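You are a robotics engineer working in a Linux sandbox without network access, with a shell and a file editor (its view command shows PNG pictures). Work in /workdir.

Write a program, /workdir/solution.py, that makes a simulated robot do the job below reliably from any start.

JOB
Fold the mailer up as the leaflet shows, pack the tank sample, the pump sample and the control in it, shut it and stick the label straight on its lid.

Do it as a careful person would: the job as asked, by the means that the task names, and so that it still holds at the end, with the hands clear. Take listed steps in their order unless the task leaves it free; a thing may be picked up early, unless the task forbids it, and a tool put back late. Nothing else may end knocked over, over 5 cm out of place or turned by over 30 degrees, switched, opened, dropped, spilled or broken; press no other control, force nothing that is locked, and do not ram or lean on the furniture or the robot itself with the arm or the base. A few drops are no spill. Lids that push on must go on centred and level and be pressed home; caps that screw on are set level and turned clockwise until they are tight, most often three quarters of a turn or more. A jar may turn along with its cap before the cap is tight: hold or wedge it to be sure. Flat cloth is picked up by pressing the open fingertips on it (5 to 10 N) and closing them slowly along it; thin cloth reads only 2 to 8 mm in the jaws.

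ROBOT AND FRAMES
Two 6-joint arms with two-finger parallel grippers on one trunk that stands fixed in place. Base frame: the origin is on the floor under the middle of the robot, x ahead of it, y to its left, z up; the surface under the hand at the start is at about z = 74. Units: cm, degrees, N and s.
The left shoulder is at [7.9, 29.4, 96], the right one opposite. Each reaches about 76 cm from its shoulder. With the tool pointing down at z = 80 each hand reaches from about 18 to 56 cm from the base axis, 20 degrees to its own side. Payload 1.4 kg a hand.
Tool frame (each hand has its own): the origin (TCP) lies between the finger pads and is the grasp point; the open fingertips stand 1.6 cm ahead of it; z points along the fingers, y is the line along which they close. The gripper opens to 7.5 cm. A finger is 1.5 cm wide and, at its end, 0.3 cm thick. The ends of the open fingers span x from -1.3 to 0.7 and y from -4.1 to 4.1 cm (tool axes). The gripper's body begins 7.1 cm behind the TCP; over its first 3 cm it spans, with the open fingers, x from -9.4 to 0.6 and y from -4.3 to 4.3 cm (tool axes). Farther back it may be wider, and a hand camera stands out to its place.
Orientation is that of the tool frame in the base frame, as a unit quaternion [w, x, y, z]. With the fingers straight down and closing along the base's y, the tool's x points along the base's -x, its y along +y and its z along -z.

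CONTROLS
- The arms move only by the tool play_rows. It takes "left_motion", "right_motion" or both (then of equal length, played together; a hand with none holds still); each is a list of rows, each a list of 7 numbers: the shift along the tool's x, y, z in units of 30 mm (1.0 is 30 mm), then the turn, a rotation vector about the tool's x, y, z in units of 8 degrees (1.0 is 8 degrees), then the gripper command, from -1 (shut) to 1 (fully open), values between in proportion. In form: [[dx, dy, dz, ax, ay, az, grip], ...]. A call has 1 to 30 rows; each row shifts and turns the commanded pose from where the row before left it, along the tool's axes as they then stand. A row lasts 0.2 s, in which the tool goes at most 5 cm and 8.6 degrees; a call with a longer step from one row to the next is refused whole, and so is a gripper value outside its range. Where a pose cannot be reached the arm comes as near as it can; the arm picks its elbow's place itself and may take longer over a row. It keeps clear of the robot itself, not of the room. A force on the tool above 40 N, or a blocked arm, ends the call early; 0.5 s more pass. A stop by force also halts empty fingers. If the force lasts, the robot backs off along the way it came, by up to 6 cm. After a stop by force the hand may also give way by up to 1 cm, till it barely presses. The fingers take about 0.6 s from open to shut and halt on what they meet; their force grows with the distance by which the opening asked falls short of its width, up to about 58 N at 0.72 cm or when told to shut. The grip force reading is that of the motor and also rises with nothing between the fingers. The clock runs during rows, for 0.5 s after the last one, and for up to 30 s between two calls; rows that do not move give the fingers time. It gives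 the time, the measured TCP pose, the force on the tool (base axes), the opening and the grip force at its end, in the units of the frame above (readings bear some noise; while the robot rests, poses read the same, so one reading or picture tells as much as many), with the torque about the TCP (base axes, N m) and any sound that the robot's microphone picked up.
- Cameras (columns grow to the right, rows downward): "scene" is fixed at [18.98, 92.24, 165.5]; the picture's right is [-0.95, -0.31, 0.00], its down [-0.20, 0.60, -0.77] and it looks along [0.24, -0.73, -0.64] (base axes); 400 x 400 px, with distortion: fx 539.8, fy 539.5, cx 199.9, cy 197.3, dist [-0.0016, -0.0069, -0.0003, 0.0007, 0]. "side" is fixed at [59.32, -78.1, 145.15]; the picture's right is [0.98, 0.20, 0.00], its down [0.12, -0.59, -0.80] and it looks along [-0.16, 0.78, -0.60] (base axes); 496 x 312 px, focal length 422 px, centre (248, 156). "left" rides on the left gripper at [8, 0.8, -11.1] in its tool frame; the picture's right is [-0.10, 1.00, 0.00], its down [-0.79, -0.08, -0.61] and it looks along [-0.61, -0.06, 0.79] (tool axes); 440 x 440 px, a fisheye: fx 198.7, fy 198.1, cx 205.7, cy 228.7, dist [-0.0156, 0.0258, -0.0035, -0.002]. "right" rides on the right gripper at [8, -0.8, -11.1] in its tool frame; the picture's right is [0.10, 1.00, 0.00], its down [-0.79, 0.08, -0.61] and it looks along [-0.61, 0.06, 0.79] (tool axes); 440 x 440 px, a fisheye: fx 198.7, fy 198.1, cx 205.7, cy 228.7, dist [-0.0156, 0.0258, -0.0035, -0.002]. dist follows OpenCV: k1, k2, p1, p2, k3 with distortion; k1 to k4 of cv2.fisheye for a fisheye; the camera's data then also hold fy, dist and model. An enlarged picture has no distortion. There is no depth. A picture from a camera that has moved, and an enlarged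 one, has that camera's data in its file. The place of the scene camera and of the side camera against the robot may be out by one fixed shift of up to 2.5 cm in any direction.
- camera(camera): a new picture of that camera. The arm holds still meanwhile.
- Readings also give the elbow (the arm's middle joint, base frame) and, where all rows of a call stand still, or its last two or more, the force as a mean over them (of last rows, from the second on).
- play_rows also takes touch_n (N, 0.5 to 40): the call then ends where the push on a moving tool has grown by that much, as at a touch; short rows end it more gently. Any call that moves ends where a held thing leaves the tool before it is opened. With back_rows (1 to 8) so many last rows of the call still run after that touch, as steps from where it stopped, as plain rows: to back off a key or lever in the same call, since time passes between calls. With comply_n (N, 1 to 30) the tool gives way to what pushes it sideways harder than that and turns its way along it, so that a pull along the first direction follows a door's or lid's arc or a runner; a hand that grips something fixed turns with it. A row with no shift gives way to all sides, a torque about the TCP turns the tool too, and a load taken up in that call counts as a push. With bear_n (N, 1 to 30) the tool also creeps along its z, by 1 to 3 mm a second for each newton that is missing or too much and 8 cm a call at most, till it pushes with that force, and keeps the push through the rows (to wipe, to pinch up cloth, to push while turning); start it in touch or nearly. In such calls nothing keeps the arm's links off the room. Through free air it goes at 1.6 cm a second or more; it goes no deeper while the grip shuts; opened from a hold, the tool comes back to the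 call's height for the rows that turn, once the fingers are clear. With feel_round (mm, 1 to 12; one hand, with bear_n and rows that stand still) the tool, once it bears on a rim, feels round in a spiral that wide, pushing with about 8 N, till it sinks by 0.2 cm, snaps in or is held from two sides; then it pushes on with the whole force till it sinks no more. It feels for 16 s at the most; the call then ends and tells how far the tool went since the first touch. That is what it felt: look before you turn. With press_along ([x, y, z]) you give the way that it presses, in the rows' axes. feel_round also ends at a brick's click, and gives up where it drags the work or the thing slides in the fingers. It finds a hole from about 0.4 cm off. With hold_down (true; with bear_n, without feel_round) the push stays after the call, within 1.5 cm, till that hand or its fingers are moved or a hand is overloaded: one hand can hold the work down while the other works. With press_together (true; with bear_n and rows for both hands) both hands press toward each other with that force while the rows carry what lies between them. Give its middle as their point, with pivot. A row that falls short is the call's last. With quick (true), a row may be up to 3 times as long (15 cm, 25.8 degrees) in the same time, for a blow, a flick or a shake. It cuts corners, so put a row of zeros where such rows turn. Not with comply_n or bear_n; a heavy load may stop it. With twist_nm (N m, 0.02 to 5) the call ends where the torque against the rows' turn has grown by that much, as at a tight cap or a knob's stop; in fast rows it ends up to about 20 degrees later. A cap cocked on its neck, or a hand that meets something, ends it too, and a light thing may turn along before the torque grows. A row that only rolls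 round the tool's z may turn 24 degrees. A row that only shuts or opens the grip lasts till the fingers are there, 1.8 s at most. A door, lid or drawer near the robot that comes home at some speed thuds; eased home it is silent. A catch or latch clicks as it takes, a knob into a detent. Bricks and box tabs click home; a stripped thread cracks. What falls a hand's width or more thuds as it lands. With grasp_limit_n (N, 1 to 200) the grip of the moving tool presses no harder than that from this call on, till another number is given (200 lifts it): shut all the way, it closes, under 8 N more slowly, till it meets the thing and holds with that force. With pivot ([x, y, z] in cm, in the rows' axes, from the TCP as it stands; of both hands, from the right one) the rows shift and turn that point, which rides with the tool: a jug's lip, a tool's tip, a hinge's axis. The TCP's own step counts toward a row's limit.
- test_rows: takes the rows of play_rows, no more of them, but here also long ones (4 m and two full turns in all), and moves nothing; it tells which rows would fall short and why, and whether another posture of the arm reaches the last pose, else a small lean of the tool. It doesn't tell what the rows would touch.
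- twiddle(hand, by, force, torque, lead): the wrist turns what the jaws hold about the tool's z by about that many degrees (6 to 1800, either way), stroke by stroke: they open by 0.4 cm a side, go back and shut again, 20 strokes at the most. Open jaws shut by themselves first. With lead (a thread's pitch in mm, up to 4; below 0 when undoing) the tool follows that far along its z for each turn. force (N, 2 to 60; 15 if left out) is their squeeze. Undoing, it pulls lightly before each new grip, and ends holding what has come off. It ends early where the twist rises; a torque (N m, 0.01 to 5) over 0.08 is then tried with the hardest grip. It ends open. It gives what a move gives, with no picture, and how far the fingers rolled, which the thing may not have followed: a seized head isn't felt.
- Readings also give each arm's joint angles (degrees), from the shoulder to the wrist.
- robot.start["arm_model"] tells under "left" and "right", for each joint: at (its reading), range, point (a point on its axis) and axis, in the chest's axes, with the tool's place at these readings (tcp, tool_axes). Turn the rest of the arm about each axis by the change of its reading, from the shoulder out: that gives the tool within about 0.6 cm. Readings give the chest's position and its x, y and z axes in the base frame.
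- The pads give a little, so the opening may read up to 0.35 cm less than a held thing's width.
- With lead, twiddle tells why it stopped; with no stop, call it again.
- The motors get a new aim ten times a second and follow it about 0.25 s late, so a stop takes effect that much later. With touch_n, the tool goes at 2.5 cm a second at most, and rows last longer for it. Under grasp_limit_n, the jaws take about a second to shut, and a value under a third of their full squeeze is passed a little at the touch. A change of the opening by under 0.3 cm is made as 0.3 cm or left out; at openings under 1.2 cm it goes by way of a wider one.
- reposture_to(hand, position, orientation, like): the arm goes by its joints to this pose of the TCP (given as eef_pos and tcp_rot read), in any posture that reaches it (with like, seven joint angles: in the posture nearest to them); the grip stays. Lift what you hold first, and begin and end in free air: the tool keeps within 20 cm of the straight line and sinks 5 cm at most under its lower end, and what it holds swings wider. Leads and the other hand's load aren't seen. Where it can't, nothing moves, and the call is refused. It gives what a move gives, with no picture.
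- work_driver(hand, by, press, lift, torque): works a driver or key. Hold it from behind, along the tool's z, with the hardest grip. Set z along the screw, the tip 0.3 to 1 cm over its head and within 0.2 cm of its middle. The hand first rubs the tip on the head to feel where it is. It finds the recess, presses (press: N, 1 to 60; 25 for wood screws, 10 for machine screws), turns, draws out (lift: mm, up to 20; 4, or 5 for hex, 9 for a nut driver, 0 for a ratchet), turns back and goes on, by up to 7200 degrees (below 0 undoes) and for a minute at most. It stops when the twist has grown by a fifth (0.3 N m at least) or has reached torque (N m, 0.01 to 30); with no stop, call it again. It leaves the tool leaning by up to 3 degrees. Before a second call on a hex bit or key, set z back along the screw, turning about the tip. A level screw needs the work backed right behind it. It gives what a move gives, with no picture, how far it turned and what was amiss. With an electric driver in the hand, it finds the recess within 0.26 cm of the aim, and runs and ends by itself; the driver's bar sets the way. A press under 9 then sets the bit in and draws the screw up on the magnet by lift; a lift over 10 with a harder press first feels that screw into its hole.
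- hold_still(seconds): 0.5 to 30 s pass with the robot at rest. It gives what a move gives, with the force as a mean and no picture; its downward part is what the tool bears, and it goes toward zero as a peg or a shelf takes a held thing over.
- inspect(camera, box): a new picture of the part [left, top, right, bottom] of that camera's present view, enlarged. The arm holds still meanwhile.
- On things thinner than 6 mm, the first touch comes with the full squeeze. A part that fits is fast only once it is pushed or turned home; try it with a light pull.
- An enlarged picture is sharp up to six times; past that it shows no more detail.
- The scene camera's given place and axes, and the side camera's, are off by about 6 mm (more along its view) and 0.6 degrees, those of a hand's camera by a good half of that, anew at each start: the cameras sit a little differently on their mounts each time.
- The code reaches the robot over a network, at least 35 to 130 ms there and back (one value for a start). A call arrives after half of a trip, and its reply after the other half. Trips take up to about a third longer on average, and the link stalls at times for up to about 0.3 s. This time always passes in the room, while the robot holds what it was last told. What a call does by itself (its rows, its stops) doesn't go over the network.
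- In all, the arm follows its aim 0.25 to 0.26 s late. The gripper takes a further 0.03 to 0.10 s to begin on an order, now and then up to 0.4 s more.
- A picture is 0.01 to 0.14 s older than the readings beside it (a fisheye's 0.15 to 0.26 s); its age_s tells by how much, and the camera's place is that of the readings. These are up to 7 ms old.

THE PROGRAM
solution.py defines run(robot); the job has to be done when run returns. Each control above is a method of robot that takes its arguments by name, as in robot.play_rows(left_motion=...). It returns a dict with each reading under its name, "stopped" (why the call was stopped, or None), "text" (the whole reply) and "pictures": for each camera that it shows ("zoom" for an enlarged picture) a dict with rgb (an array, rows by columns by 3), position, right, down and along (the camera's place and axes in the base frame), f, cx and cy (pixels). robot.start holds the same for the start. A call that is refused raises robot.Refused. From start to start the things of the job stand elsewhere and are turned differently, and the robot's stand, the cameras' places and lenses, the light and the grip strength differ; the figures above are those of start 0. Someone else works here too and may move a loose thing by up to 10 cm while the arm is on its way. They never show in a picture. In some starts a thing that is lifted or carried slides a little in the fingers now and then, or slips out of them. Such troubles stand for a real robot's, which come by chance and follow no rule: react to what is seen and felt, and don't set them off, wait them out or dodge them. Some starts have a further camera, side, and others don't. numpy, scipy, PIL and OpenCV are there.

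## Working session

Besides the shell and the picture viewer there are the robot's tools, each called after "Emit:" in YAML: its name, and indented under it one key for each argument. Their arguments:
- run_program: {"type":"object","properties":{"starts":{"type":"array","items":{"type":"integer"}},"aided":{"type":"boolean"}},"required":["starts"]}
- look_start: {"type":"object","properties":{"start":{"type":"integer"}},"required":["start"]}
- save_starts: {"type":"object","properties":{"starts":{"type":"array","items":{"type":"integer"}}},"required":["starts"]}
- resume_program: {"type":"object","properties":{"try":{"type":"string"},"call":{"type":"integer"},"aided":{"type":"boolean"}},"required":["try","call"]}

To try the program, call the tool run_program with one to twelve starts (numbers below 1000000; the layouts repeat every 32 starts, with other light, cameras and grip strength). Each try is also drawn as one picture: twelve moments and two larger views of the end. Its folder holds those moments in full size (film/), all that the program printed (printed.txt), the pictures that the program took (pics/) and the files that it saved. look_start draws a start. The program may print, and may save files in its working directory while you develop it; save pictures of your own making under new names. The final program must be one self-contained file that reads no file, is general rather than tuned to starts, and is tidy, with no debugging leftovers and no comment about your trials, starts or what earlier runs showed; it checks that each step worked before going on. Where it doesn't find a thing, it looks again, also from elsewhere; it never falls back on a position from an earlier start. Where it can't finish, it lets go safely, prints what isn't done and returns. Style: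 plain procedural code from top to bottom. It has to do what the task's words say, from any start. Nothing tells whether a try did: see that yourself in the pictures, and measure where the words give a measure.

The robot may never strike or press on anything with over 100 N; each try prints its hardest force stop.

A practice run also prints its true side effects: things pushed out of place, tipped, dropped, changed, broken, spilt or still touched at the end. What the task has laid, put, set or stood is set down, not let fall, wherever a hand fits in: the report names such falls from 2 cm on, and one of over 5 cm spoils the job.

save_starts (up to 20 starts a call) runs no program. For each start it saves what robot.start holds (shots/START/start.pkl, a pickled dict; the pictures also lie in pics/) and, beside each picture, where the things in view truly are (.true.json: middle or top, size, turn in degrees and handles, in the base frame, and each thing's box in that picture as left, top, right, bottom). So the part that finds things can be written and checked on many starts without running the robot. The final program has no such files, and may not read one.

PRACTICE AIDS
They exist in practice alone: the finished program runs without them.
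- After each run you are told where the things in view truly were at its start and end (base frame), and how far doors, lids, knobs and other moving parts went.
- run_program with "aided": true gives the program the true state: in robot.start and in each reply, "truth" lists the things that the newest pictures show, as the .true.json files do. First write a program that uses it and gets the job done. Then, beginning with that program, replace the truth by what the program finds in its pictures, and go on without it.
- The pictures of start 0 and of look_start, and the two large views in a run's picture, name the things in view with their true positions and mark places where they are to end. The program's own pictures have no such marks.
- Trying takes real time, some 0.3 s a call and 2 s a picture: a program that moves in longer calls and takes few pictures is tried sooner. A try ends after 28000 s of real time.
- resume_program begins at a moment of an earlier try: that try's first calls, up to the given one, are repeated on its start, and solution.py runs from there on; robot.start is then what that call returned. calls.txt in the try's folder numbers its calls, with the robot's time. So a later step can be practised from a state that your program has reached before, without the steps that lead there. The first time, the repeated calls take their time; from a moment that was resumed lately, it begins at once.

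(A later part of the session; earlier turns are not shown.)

```bash
cd /workdir; wc -l src/*.py dev.py; cat src/a_core.py
```

```text
  332 src/a_core.py
  235 src/b_cam.py
   70 src/c_survey.py
   71 src/d_mailer.py
   94 src/d_room.py
  118 src/d_sight.py
  319 src/e_fold.py
  151 src/f_lid.py
  160 dev.py
 1550 total
"""Fold a roll-end mailer, pack three sample jars in it, shut it and label it."""
import re

import cv2
import numpy as np
from scipy.ndimage import map_coordinates
from scipy.optimize import least_squares
from scipy.spatial.transform import Rotation

HANDS = ('left', 'right')
SIDE = {'left': 1, 'right': -1}
OTHER = {'left': 'right', 'right': 'left'}
TABLE = 74.0
UP = np.array([0.0, 0.0, 1.0])
JOINTS = [0, 1, 3, 4, 5, 6]
STIFFNESS = np.array([80, 80, 80, 17, 12, 12])
OPEN, SHUT = 7.5, 0.08

# All that the program knows: readings, commanded poses, calibration and the mailer's state.
K = {}


class Trouble(Exception):
    """A step that cannot be finished."""


# ---------------------------------------------------------------- geometry

def vec(*v):
    return np.array(v, float)


def unit(v):
    v = np.asarray(v, float)
    return v / np.linalg.norm(v)


def cross(a, b):
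    return np.array([a[1] * b[2] - a[2] * b[1], a[2] * b[0] - a[0] * b[2], a[0] * b[1] - a[1] * b[0]])


def turn(v):
    """Rotation matrix of a rotation vector."""
    return cv2.Rodrigues(np.asarray(v, float))[0]


def spin(axis, degrees):
    return turn(unit(axis) * np.radians(degrees))


def rotvec(R):
    v = vec(R[2, 1] - R[1, 2], R[0, 2] - R[2, 0], R[1, 0] - R[0, 1]) / 2
    s, c = np.linalg.norm(v), (np.trace(R) - 1) / 2
    if c < -0.9:
        return Rotation.from_matrix(R).as_rotvec()
    return v if s < 1e-9 else v * np.arctan2(s, c) / s


def angle_between(A, B):
    return np.degrees(np.linalg.norm(rotvec(A.T @ B)))


def wrap(degrees):
    return (degrees + 180) % 360 - 180


def sin(degrees):
    return np.sin(np.radians(degrees))


def cos(degrees):
    return np.cos(np.radians(degrees))


def tool(fingers, camera_side):
    """Tool axes from the way the fingers point and the side that the hand camera is on."""
    z = unit(fingers)
    x = unit(np.asarray(camera_side, float) - z * np.dot(camera_side, z))
    return np.column_stack([x, cross(z, x), z])


# ---------------------------------------------------------------- arm model

def read_arm(model, chest):
    u, _, v = np.linalg.svd(np.array(model['tool_axes']).T)
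    return dict(at=np.radians(model['at'])[JOINTS], range=np.radians(model['range'])[JOINTS],
                point=np.array(model['point'])[JOINTS] + chest, axis=[unit(model['axis'][j]) for j in JOINTS],
                tcp=np.array(model['tcp']) + chest, axes=u @ v)


def forward(hand, q):
    """Nominal tool pose for joint angles, with each joint's point and axis."""
    arm = K['arm'][hand]
    R, t = np.eye(3), np.zeros(3)
    points, axes = np.empty((6, 3)), np.empty((6, 3))
    for j in range(6):
        p, a = arm['point'][j], arm['axis'][j]
        points[j], axes[j] = R @ p + t, R @ a
        Q = turn(a * (q[j] - arm['at'][j]))
        t = t + R @ (p - Q @ p)
        R = R @ Q
    return R @ arm['tcp'] + t, R @ arm['axes'], points, axes


def inverse(hand, p, R, q):
    """Joint angles for a nominal pose, and by how much (cm) they miss it."""
    limits = K['arm'][hand]['range']
    for _ in range(40):
        a, A, points, axes = forward(hand, q)
        error = np.r_[p - a, 15 * rotvec(R @ A.T)]
        if np.linalg.norm(error) < 0.02:
            break
        J = np.vstack([np.cross(axes, a - points).T, 15 * axes.T])
        step = np.linalg.solve(J.T @ J + 0.3 * np.eye(6), J.T @ error)
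        new = np.clip(q + step * min(1, 0.4 / np.abs(step).max()), limits[:, 0], limits[:, 1])
        if np.abs(new - q).max() < 1e-4:
            break
        q = new
    return q, np.linalg.norm(error)


# An arm's error: joint offsets, shift and turn of its mount, give of the joints under their
# own weight, shift and turn of the hand camera. These are the values to expect and their spread.
ERROR_MEAN = np.r_[np.zeros(6), 0, 0, 0, 0, -0.018, 0, np.radians([0, 0.05, 0.1, 0.3, 0.15, 0]), np.zeros(6)]
ERROR_SPREAD = np.r_[np.radians([0.6, 0.9, 1.2, 4.5, 2.5, 2.5]), 1.2, 0.6, 0.4, 0.006, 0.012, 0.004,
                     np.radians([0.001, 0.05, 0.15, 0.2, 0.2, 0.001]), 0.35, 0.35, 0.4, 0.006, 0.006, 0.006]


def weight_torques(points, axes, p, R):
    masses = ((1.2, (points[1] + points[2]) / 2), (0.9, (points[2] + points[3]) / 2),
              (0.45, (points[3] + points[4]) / 2), (0.4, points[5]), (0.7, p + R @ vec(-4, 0, -10)))
    torques = np.zeros(6)
    for j in range(1, 6):
        arm = sum(m * (c - points[j]) for m, c in masses[j - 1:])
        torques[j] = 0.0981 * (arm[0] * axes[j][1] - arm[1] * axes[j][0])
    return torques


def true_pose(hand, p, R, q, error=None):
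    """Where the tool truly is when it reads (p, R) at joint angles q."""
    e = K['error'][hand] if error is None else error
    a, A, points, axes = forward(hand, q)
    b, B, _, _ = forward(hand, q + e[:6] + e[12:18] * weight_torques(points, axes, a, A))
    mount, foot = turn(e[9:12]), K['arm'][hand]['point'][0]
    return foot + e[6:9] + mount @ (b + p - a - foot), mount @ B @ A.T @ R


def reading_for(hand, p, R, q):
    """The reading at which the tool truly is at (p, R), with its joint angles and their miss."""
    a, A, _, _ = forward(hand, q)
    for _ in range(4):
        b, B = true_pose(hand, a, A, q)
        if np.linalg.norm(p - b) + 0.25 * angle_between(B, R) < 0.03:
            return a, A, q, 0.0
        a, A = a + p - b, R @ B.T @ A
        q, miss = inverse(hand, a, A, q)
    return a, A, q, miss


def reading(hand):
    r = K['last']
    w, x, y, z = r[hand + '_tcp_rot']
    return (np.array(r[hand + '_eef_pos'], float), Rotation.from_quat([x, y, z, w]).as_matrix(),
            np.radians(r[hand + '_joint angles'])[JOINTS])


def where(hand):
    return true_pose(hand, *reading(hand))


def width(hand):
    return K['last'][hand + '_width']


def posture(hand, p, R):
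    """Joint angles at which the tool truly is at a pose, and by how much they miss it."""
    foot = K['arm'][hand]['point'][0]
    start = np.radians([-SIDE[hand] * np.degrees(np.arctan2(p[1] - foot[1], p[0] - foot[0])), 35, 100, 30, 90, 0])
    return reading_for(hand, p, R, start)[2:]


def slack(hand, p, R):
    """Degrees that the joints have left at a pose; below 0 if it is out of reach."""
    q, miss = posture(hand, p, R)
    if miss > 0.1:
        return -10 * miss
    limits = K['arm'][hand]['range']
    room = np.degrees(np.minimum(q - limits[:, 0], limits[:, 1] - q))
    return (room - [0, 0, 12, 0, 8, 0]).min()


# ---------------------------------------------------------------- moving

def call(name, **arguments):
    reply = getattr(K['robot'], name)(**arguments)
    if 't' in reply:
        K['last'] = {key: value for key, value in reply.items() if key != 'pictures'}
    K['clicks'] = K.get('clicks', 0) + sum('click' in line for line in reply['text'].split('\n') if line.startswith('heard'))
    return reply


def begin(robot):
    start = robot.start
    K.clear()
    K.update(robot=robot, last=start, command={}, goal={}, push={}, trim={}, folds={}, contact={hand: vec(0, 0, 1.6) for hand in HANDS}, opening={hand: OPEN for hand in HANDS},
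             arm={hand: read_arm(start['arm_model'][hand], np.array(start['chest position'])) for hand in HANDS},
             error={hand: ERROR_MEAN.copy() for hand in HANDS},
             pose=None, lie=0, lies={}, sights=[], tips={}, mount={}, fixed={})
    for hand in HANDS:
        resume_from_reading(hand)


def resume_from_reading(hand):
    K['command'][hand] = reading(hand)
    K['goal'][hand] = where(hand)
    K['push'][hand], K['trim'][hand] = np.zeros(6), np.zeros(3)


def give(hand, q, push):
    """The shift and turn by which the soft arm has to be sent beyond a pose to push there with a force and a moment."""
    p, R, points, axes = forward(hand, q)
    bend = (np.cross(axes, p + R @ K['contact'][hand] - points) @ push[:3] / 100 + axes @ push[3:]) / STIFFNESS
    return np.r_[bend @ np.cross(axes, p - points), bend @ axes]


def play(paths, speed=4.0, turning=8.0, rest=0, push=None, carrying=False, **options):
    """Move hands together through equally many true poses (p, R, opening or None); speeds are per row.

    A hand's push (N) is built up on the way to the first pose and stays. Returns whether all rows ran as asked."""
    hands = list(paths)
    rows, marks = {hand: [] for hand in hands}, {hand: [] for hand in hands}
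    goal, command, opening = dict(K['goal']), dict(K['command']), dict(K['opening'])
    pushed = dict(K['push'])
    push = dict(pushed, **{hand: np.r_[force, np.zeros(6)][:6] for hand, force in (push or {}).items()})

    def add_row(hand, p, R, force):
        a, A, q = command[hand]
        b, B, q, _ = reading_for(hand, p + K['trim'][hand], R, q)
        beyond = give(hand, q, force)
        shift, twist = A.T @ (b + beyond[:3] - a), np.degrees(rotvec(A.T @ turn(beyond[3:]) @ B))
        part = min(1, 4.95 / max(np.linalg.norm(shift), 1e-6), 8.55 / max(np.linalg.norm(twist), 1e-6))
        command[hand] = a + A @ shift * part, A @ turn(np.radians(twist) * part), q
        grip = float(np.clip(opening[hand] / OPEN * 2 - 1, -1, 1))
        rows[hand].append([*(shift * part / 3).tolist(), *(twist * part / 8).tolist(), grip])
        marks[hand].append((command[hand], (p, R), opening[hand], force))

    for stops in zip(*paths.values()):
        count = 1
        for hand, (p, R, _) in zip(hands, stops):
            count = max(count, np.linalg.norm(p - goal[hand][0]) / speed, angle_between(goal[hand][1], R) / turning,
                        np.linalg.norm(push[hand] - pushed[hand]) / 5)
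        count = int(np.ceil(count - 1e-6))
        for hand, (p, R, wide) in zip(hands, stops):
            a, A = goal[hand]
            opening[hand] = opening[hand] if wide is None else wide
            for f in np.arange(1, count + 1) / count:
                K['trim'][hand] = K['trim'][hand] * np.exp(-np.linalg.norm(p - a) / count / 8)
                add_row(hand, a + (p - a) * f, A @ turn(rotvec(A.T @ R) * f), pushed[hand] + (push[hand] - pushed[hand]) * f)
            goal[hand], pushed[hand] = (p, R), push[hand]
    for hand in hands:
        rows[hand] += [[0.0] * 6 + rows[hand][-1][6:]] * rest
        marks[hand] += marks[hand][-1:] * rest
    done, total = 0, len(rows[hands[0]])
    while done < total:
        reply = call('play_rows', **{hand + '_motion': rows[hand][done:done + 30] for hand in hands}, **options)
        cut = bool(reply['stopped']) or 'out of reach' in reply['text']
        folded_away = re.search(r'stopped in row (\d+).*held thing left', reply['text']) if not carrying else None
        done = min(done + (int(folded_away[1]) if folded_away else 30), total)
        for hand in hands:
            K['command'][hand], K['goal'][hand], K['opening'][hand], K['push'][hand] = marks[hand][done - 1]
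            if cut and not folded_away:
                resume_from_reading(hand)
        for hand in hands if cut else ():
            realign(hand)
        if cut and not folded_away:
            return False
    return True


def follow(hand, stops, push=None, **options):
    return play({hand: stops}, push=None if push is None else {hand: push}, **options)


def move(hand, p, R=None, opening=None, **options):
    return follow(hand, [(p, K['goal'][hand][1] if R is None else R, opening)], **options)


def shift(hand, by, **options):
    return move(hand, K['goal'][hand][0] + by, **options)


def set_jaws(hand, opening, rest=2, **options):
    return move(hand, K['goal'][hand][0], None, opening, rest=rest, **options)


def by_joints(hand, stop):
    """Stops that lead to a stop with all joints turning evenly."""
    a, (b, _) = K['command'][hand][2], posture(hand, *stop[:2])
    postures = np.linspace(a, b, int(np.abs(b - a).max() / 0.15) + 2)[1:-1]
    return [(*true_pose(hand, *forward(hand, q)[:2], q), stop[2]) for q in postures] + [stop]


def realign(hand):
    """After a stop only the robot knows the commanded pose. Set it anew, with the hand in free air."""
    p, R, _ = K['command'][hand]
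    x, y, z, w = Rotation.from_matrix(R).as_quat().tolist()
    try:
        call('reposture_to', hand=hand, position=p.tolist(), orientation=[w, x, y, z], like=K['last'][hand + '_joint angles'])
    except K['robot'].Refused:
        resume_from_reading(hand)


def settle(hand):
    """Take out what the joints' friction has left between a free hand and its goal, for the moves nearby."""
    miss = K['goal'][hand][0] - where(hand)[0]
    if np.linalg.norm(miss) < 0.8:
        K['trim'][hand] = K['trim'][hand] + miss


def lag(hand):
    """The shift and turn from where a hand is to its goal."""
    (p, R), (a, A) = K['goal'][hand], where(hand)
    return np.r_[p - a, rotvec(R @ A.T)]


def needed_push(hand, most):
    """The push that would bring a loaded hand to its goal, up to a force."""
    soft = np.column_stack([give(hand, K['command'][hand][2], load) for load in np.eye(6)])
    scale = vec(1, 1, 1, 0.05, 0.05, 0.05)
    A = soft * scale / scale[:, None]
    push = K['push'][hand] + scale * np.linalg.solve(A.T @ A + 1e-4 * np.eye(6), A.T @ (lag(hand) / scale))
    return push * min(1, most / np.linalg.norm(push[:3]))
```

```bash
cd /workdir; cat src/b_cam.py src/c_survey.py
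```

```text
# ---------------------------------------------------------------- cameras

def view_of(picture):
    """A picture with its camera as a place and a matrix of the axes right, down and along."""
    u, _, v = np.linalg.svd(np.column_stack([picture['right'], picture['down'], picture['along']]))
    return dict(rgb=picture['rgb'], p=np.array(picture['position'], float), R=u @ v,
                f=vec(picture['f'], picture.get('fy', picture['f'])), c=vec(picture['cx'], picture['cy']) - 0.5,
                fisheye=picture['dist'] if picture.get('model') == 'fisheye' else None)


def project(view, points):
    X = (np.atleast_2d(points) - view['p']) @ view['R']
    if view['fisheye'] is None:
        return X[:, :2] / np.maximum(X[:, 2:], 1e-3) * view['f'] + view['c']
    k = view['fisheye']
    r = np.hypot(X[:, 0], X[:, 1]) + 1e-9
    t = np.minimum(np.arctan2(r, X[:, 2]), 1.45)
    s = t * t
    return X[:, :2] * (t * (1 + s * (k[0] + s * (k[1] + s * (k[2] + s * k[3])))) / r)[:, None] * view['f'] + view['c']


def rays(view, pixels):
    m = (np.atleast_2d(pixels) - view['c']) / view['f']
    r = np.linalg.norm(m, axis=1) + 1e-9
    t = np.arctan(r)
    if view['fisheye'] is not None:
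        k, t = view['fisheye'], r
        for _ in range(5):
            s = np.minimum(t * t, 2.1)
            t = r / (1 + s * (k[0] + s * (k[1] + s * (k[2] + s * k[3]))))
    return np.column_stack([m * (np.sin(t) / r)[:, None], np.cos(t)]) @ view['R'].T


def on_level(view, pixels, z):
    d = rays(view, pixels)
    return view['p'] + d * ((z - view['p'][2]) / np.minimum(d[:, 2], -1e-3))[:, None]


def in_picture(view, pixels):
    h, w = view['rgb'].shape[:2]
    inside = (pixels[:, 0] > 3) & (pixels[:, 0] < w - 4) & (pixels[:, 1] > 3) & (pixels[:, 1] < h - 4)
    if view['fisheye'] is not None:
        inside &= np.linalg.norm((pixels - view['c']) / view['f'], axis=1) < 1.07
    return inside


def nudged(view, x):
    """The view with its camera shifted by x[:3] and turned by x[3:]."""
    return dict(view, p=view['p'] + x[:3], R=turn(x[3:]) @ view['R'])


def hand_view(hand, picture):
    """A hand camera's picture with the readings and the camera's given place in the tool frame."""
    view = view_of(picture)
    p, R, q = reading(hand)
    view.update(hand=hand, reading=(p, R, q), width=width(hand), mount=(R.T @ (view['p'] - p), R.T @ view['R']))
    return placed(view)


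def placed(view, error=None):
    """A hand camera's view, put where the calibration says that the camera is."""
    e = K['error'][view['hand']] if error is None else error
    p, R = true_pose(view['hand'], *view['reading'], e)
    return dict(view, p=p + R @ (view['mount'][0] + e[18:21]), R=R @ turn(e[21:24]) @ view['mount'][1], tool=(p, R))


def look(camera):
    picture = call('camera', camera=camera)['pictures'][camera]
    if camera in HANDS:
        return hand_view(camera, picture)
    return nudged(view_of(picture), K['fixed'].get(camera, np.zeros(6)))


def blueness(rgb):
    f = rgb.astype(np.float32)
    return cv2.GaussianBlur(f[..., 2] - f[..., 0], (0, 0), 0.6)


def sample(image, pixels):
    return map_coordinates(image, [pixels[..., 1], pixels[..., 0]], order=1, mode='nearest')


def find_steps(image, pixels, normals, reach):
    """The strongest fall of the image along each normal: its place, its height and the value before it."""
    s = np.arange(-reach - 3, reach + 3.01, 0.5)
    profile = sample(image, pixels[:, None] + s[None, :, None] * normals[:, None])
    fall, s = (profile[:, :-4] - profile[:, 4:])[:, 4:-4], s[6:-6]
    k = np.clip(np.argmax(fall * (1 - 0.3 * (s / reach) ** 2), 1), 1, len(s) - 2)
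    i = np.arange(len(pixels))
    a, b, c = fall[i, k - 1], fall[i, k], fall[i, k + 1]
    offset = s[k] + 0.25 * np.clip((a - c) / np.minimum(a - 2 * b + c, -1e-3), -1, 1)
    return pixels + offset[:, None] * normals, b, profile[i, k + 1]


def picture_normals(view, points, tangents, outward):
    """Pixels of edge points and the edges' normals in the picture, toward the side of `outward`."""
    u = project(view, points)
    t = project(view, points + 0.05 * tangents) - u
    n = np.column_stack([t[:, 1], -t[:, 0]]) / (np.linalg.norm(t, axis=1)[:, None] + 1e-9)
    return u, n * np.where(((project(view, points + 0.05 * outward) - u) * n).sum(1) < 0, -1, 1)[:, None]


# ---------------------------------------------------------------- the flat blank and calibration

# Half of the blank's outline, in runs, in the mailer's frame: x across, y toward the lid.
OUTLINE = [[(1.0, -10.87), (8.53, -10.87)],
           [(8.53, -10.7), (10.67, -10.53), (13.2, -9.07), (13.2, -5.78)],
           [(13.4, -5.25), (14.69, -5.25)], [(14.69, -4.85), (20.88, -4.53), (20.88, -1.0)],
           [(20.88, 1.0), (20.88, 4.53), (14.69, 4.85)], [(14.69, 5.25), (13.4, 5.25)],
           [(13.2, 5.78), (13.2, 9.07), (10.67, 10.53), (9.2, 10.65)],
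           [(8.9, 11.45), (9.95, 12.1), (11.0, 13.1), (11.9, 14.25), (12.6, 15.35), (12.6, 18.41), (7.77, 20.2)],
           [(7.27, 20.9), (7.27, 23.7), (7.1, 24.55), (6.62, 25.28), (5.9, 25.76), (5.07, 25.93), (0.0, 25.93)]]
CARD = 0.3


def blank_edges():
    points, normals = [], []
    for run_ in OUTLINE:
        for a, b in zip(np.array(run_[:-1]), np.array(run_[1:])):
            length = np.linalg.norm(b - a)
            d, count = (b - a) / length, max(1, int((length - 0.4) / 0.5))
            for f in (np.arange(count) + 0.5) / count:
                p = a + d * (0.2 + f * (length - 0.4))
                points += [(s * p[0], p[1], CARD) for s in (1, -1)]
                normals += [(s * d[1], -d[0], 0) for s in (1, -1)]
    return np.array(points), np.array(normals)


def frame_of(pose):
    """Origin and axes of something that lies on the table at (x, y, degrees)."""
    return vec(pose[0], pose[1], TABLE), spin(UP, pose[2])


def fit_camera_to_blank(view, pose, reaches):
    """Move the camera till the blank's outline fits: the view, the fit's weight matrix and the edge points used."""
    origin, axes = frame_of(pose)
    points, normals = blank_edges()
    points, normals = origin + points @ axes.T, normals @ axes.T
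    blue, bright = blueness(view['rgb']), view['rgb'].max(2).astype(np.float32)
    x = np.zeros(6)
    for reach in reaches:
        u, n = picture_normals(nudged(view, x), points, np.cross(normals, UP), normals)
        found, fall, before = find_steps(blue, u, n, reach)
        good = (fall > np.maximum(10, 0.3 * before)) & (before > 15) & in_picture(view, found)
        good &= sample(bright, found + 3 * n) > 0.5 * sample(bright, found - 2.5 * n)
        fit = least_squares(lambda x: np.r_[((project(nudged(view, x), points[good]) - found[good]) * n[good]).sum(1),
                                            x[:3] / 4, x[3:] / 0.2], x, loss='cauchy', f_scale=max(0.4, reach / 5))
        x = fit.x
    count = int((np.abs(fit.fun[:-6]) < 0.7).sum())
    return nudged(view, x), fit.jac.T @ fit.jac / 0.6 ** 2, count if count > 0.8 * good.sum() else 0


# A finger's outline as its own camera sees it, from the pad's plane outward.
FINGER = np.array([[0.7, 2.6, -5.6], [0.62, 0.73, -1.25], [0.62, 0.2, 1.55], [0.62, 0, 1.6], [-0.55, 0, 1.6], [-2.9, 0, -1.2]])
FINGER_BIAS = vec(0, 0.07, 0.13)


def fingertip_shift(views):
    """By how much the camera's given place is off, judged at the open fingertips in several pictures."""
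    points, tangents, outward = [], [], []
    for a, b, parts, side in ((0, 1, np.linspace(0.3, 0.9, 8), 1), (1, 2, np.linspace(0.15, 0.85, 8), 1),
                              (3, 4, np.linspace(0.35, 0.75, 3), -1), (4, 5, np.linspace(0.15, 0.9, 8), -1)):
        for f in parts:
            for s in (1, -1):
                points.append((FINGER[a] + (FINGER[b] - FINGER[a]) * f + vec(0, views[0]['width'] / 2, 0)) * (1, s, 1))
                tangents.append(unit(FINGER[b] - FINGER[a]) * (1, s, 1))
                outward.append(vec(0, s * side, 0))
    points, tangents, outward = np.array(points), np.array(tangents), np.array(outward)
    view = dict(views[0], p=views[0]['mount'][0], R=views[0]['mount'][1])
    dark = -cv2.GaussianBlur(np.mean([v['rgb'].max(2) for v in views], 0).astype(np.float32), (0, 0), 0.6)
    x = np.zeros(6)
    for reach in (9, 6, 3, 2):
        u, n = picture_normals(nudged(view, x), points, tangents, outward)
        found, fall, _ = find_steps(dark, u, n, reach)
        good = fall > 10
        fit = least_squares(lambda x: np.r_[((project(nudged(view, x), points[good]) - found[good]) * n[good]).sum(1),
                                            x[:3] * 0.7, x[3:] * 50], x, loss='cauchy', f_scale=max(0.4, reach / 4))
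        x = fit.x
    if (np.abs(fit.fun[:-6]) < 0.6).sum() < 0.6 * len(points):
        return None
    return x[:3] + cross(x[3:], vec(0, 0, 1.6) - view['p']) - FINGER_BIAS


def sight_blank(view, reaches):
    """Keep where a hand camera stands against the flat blank, for the calibration."""
    fitted, weight, count = fit_camera_to_blank(view, K['pose'], reaches)
    if count < 70:
        return False
    origin, axes = frame_of(K['pose'])
    spread = np.linalg.inv(weight) + np.diag([0.08 ** 2] * 3 + [0.0025 ** 2] * 3)
    K['sights'].append(dict(view=dict(view, rgb=None), p=axes.T @ (fitted['p'] - origin), R=axes.T @ fitted['R'],
                            weight=np.linalg.cholesky(np.linalg.inv(spread)).T, lie=K['lie']))
    return True


def calibrate():
    """Fit both arms' errors and each lie of the blank to all sightings."""
    lies = sorted({s['lie'] for s in K['sights']})
    K['lies'][K['lie']] = K['pose']
    x = np.r_[np.concatenate([(K['error'][hand] - ERROR_MEAN) / ERROR_SPREAD for hand in HANDS]),
              np.concatenate([K['lies'][lie] for lie in lies])]

    def sight_misfit(x, sight):
        k, j = 24 * HANDS.index(sight['view']['hand']), 48 + 3 * lies.index(sight['lie'])
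        view = placed(sight['view'], ERROR_MEAN + ERROR_SPREAD * x[k:k + 24])
        origin, axes = frame_of(x[j:j + 3])
        return sight['weight'] @ np.r_[origin + axes @ sight['p'] - view['p'], rotvec(axes @ sight['R'] @ view['R'].T)]

    for _ in range(3):
        rows, values = [np.eye(48, len(x))], [x[:48]]
        for k, hand in enumerate(HANDS):
            if K['tips'].get(hand) is not None:
                lever = vec(0, 0, 1.6) - K['mount'][hand]
                row = np.zeros((3, len(x)))
                row[:, 24 * k + 18:24 * k + 24] = np.hstack([np.eye(3), np.cross(np.eye(3), lever).T]) * ERROR_SPREAD[18:]
                rows.append(row / 0.06)
                values.append((row @ x - K['tips'][hand]) / 0.06)
        for sight in K['sights']:
            k, j = 24 * HANDS.index(sight['view']['hand']), 48 + 3 * lies.index(sight['lie'])
            value, row = sight_misfit(x, sight), np.zeros((6, len(x)))
            for i in [*range(k, k + 24), *range(j, j + 3)]:
                row[:, i] = (sight_misfit(x + 1e-3 * np.eye(1, len(x), i)[0], sight) - value) / 1e-3
            sight['misfit'] = np.linalg.norm(value)
            trust = 1.0 if len(K['sights']) < 5 else min(1, (5 / max(sight['misfit'], 1e-6)) ** 0.5)
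            rows.append(row * trust)
            values.append(value * trust)
        x = x - np.linalg.lstsq(np.vstack(rows), np.concatenate(values), rcond=None)[0]
    for k, hand in enumerate(HANDS):
        K['error'][hand] = ERROR_MEAN + ERROR_SPREAD * x[24 * k:24 * k + 24]
        K['goal'][hand] = true_pose(hand, *K['command'][hand])
    for k, lie in enumerate(lies):
        K['lies'][lie] = x[48 + 3 * k:51 + 3 * k]
    K['pose'] = K['lies'][K['lie']]


# ---------------------------------------------------------------- finding the blank

def blue_score(rgb):
    """1 where a picture shows blue card, -1 where it shows something else, 0 where it is too dark to tell."""
    f = cv2.GaussianBlur(rgb.astype(np.float32), (0, 0), 0.8)
    tint = (f[..., 2] - f[..., 0]) / (f[..., 2] + f[..., 0] + 20)
    score = np.clip((tint - 0.13) / 0.06, -1, 1)
    return np.where((score < 0) & (f.max(2) < 55), 0, score).astype(np.float32)


def table_map(view, image, z=TABLE):
    """An image of a view laid onto a level plane: rows along x from 0, columns along y from -60, 0.5 cm apart."""
    x, y = np.mgrid[0:100:0.5, -60:70:0.5]
    points = np.column_stack([x.ravel(), y.ravel(), np.full(x.size, z)])
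    u = project(view, points)
    seen = in_picture(view, u) & ((points - view['p']) @ view['R'][:, 2] > 0)
    return (sample(image, u) * seen).reshape(x.shape).astype(np.float32)


def search_blank(views, yaws):
    """The pose at which the blank's shape fits the blue in the views best, and the share of it that they show."""
    blue = np.clip(sum(table_map(view, blue_score(view['rgb'])) for view in views), -1, 1)
    half = np.array([p for run_ in OUTLINE for p in run_])
    outline = np.vstack([half, half[::-1] * (-1, 1)])
    best = (-np.inf, None)
    for yaw in yaws:
        shape = np.zeros((121, 121), np.float32)
        cv2.fillPoly(shape, [np.int32(np.round((outline @ spin(UP, yaw)[:2, :2].T * 2 + 60)[:, ::-1]))], 1)
        scores = cv2.filter2D(blue, -1, 2 * shape - cv2.dilate(shape, np.ones((9, 9))), borderType=cv2.BORDER_CONSTANT)
        i, j = np.unravel_index(np.argmax(scores), scores.shape)
        if scores[i, j] / shape.sum() > best[0]:
            best = scores[i, j] / shape.sum(), vec(i / 2, j / 2 - 60, wrap(yaw))
    return best[1], best[0]


def aimed_at_blank(view):
    """The view moved over the table till the blank shows where it is taken to lie."""
    seen, _ = search_blank([view], K['pose'][2] + np.arange(-12, 13, 3))
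    (a, A), (b, B) = frame_of(seen), frame_of(K['pose'])
    return dict(view, p=b + B @ A.T @ (view['p'] - a), R=B @ A.T @ view['R'])


def within_reach(hand, p, R, room=6):
    """The place nearest to p, toward the hand's shoulder, at which the tool can stand like this."""
    toward = unit(vec(14, 30 * SIDE[hand], p[2]) - p)
    return next((p + toward * d for d in range(0, 30, 2) if slack(hand, p + toward * d, R) > room), None)


def parking(hand):
    return vec(26, 40 * SIDE[hand], 98), tool(-UP, (-1, 0.3 * SIDE[hand], 0)), OPEN


def survey(hand):
    """Look at the flat blank from several sides, to learn where the hand truly is."""
    side, views = SIDE[hand], []
    for ahead, inward, azimuth, height in ((0.1, 0.1, 170, 17), (0.7, 0.1, 180, 12), (0.5, 0.7, 130, 12), (0, 0.9, 90, 12),
                                           (0, 0.1, 95, 13), (0.3, 0.4, 215, 12)):
        R = tool((ahead, -side * inward, -1), (cos(azimuth), side * sin(azimuth), 0))
        origin, axes = frame_of(K['pose'])
        p = within_reach(hand, origin + 3 * axes[:, 1] + vec(-3, 3 * side, height), R)
        if p is None or not move(hand, p, R, OPEN, rest=1):
            continue
        views.append(look(hand))
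        K['mount'][hand] = views[0]['mount'][0]
        if sight_blank(aimed_at_blank(views[-1]), (16, 10, 6, 3, 2)):
            calibrate()
    K['tips'][hand] = fingertip_shift(views)
    calibrate()
```

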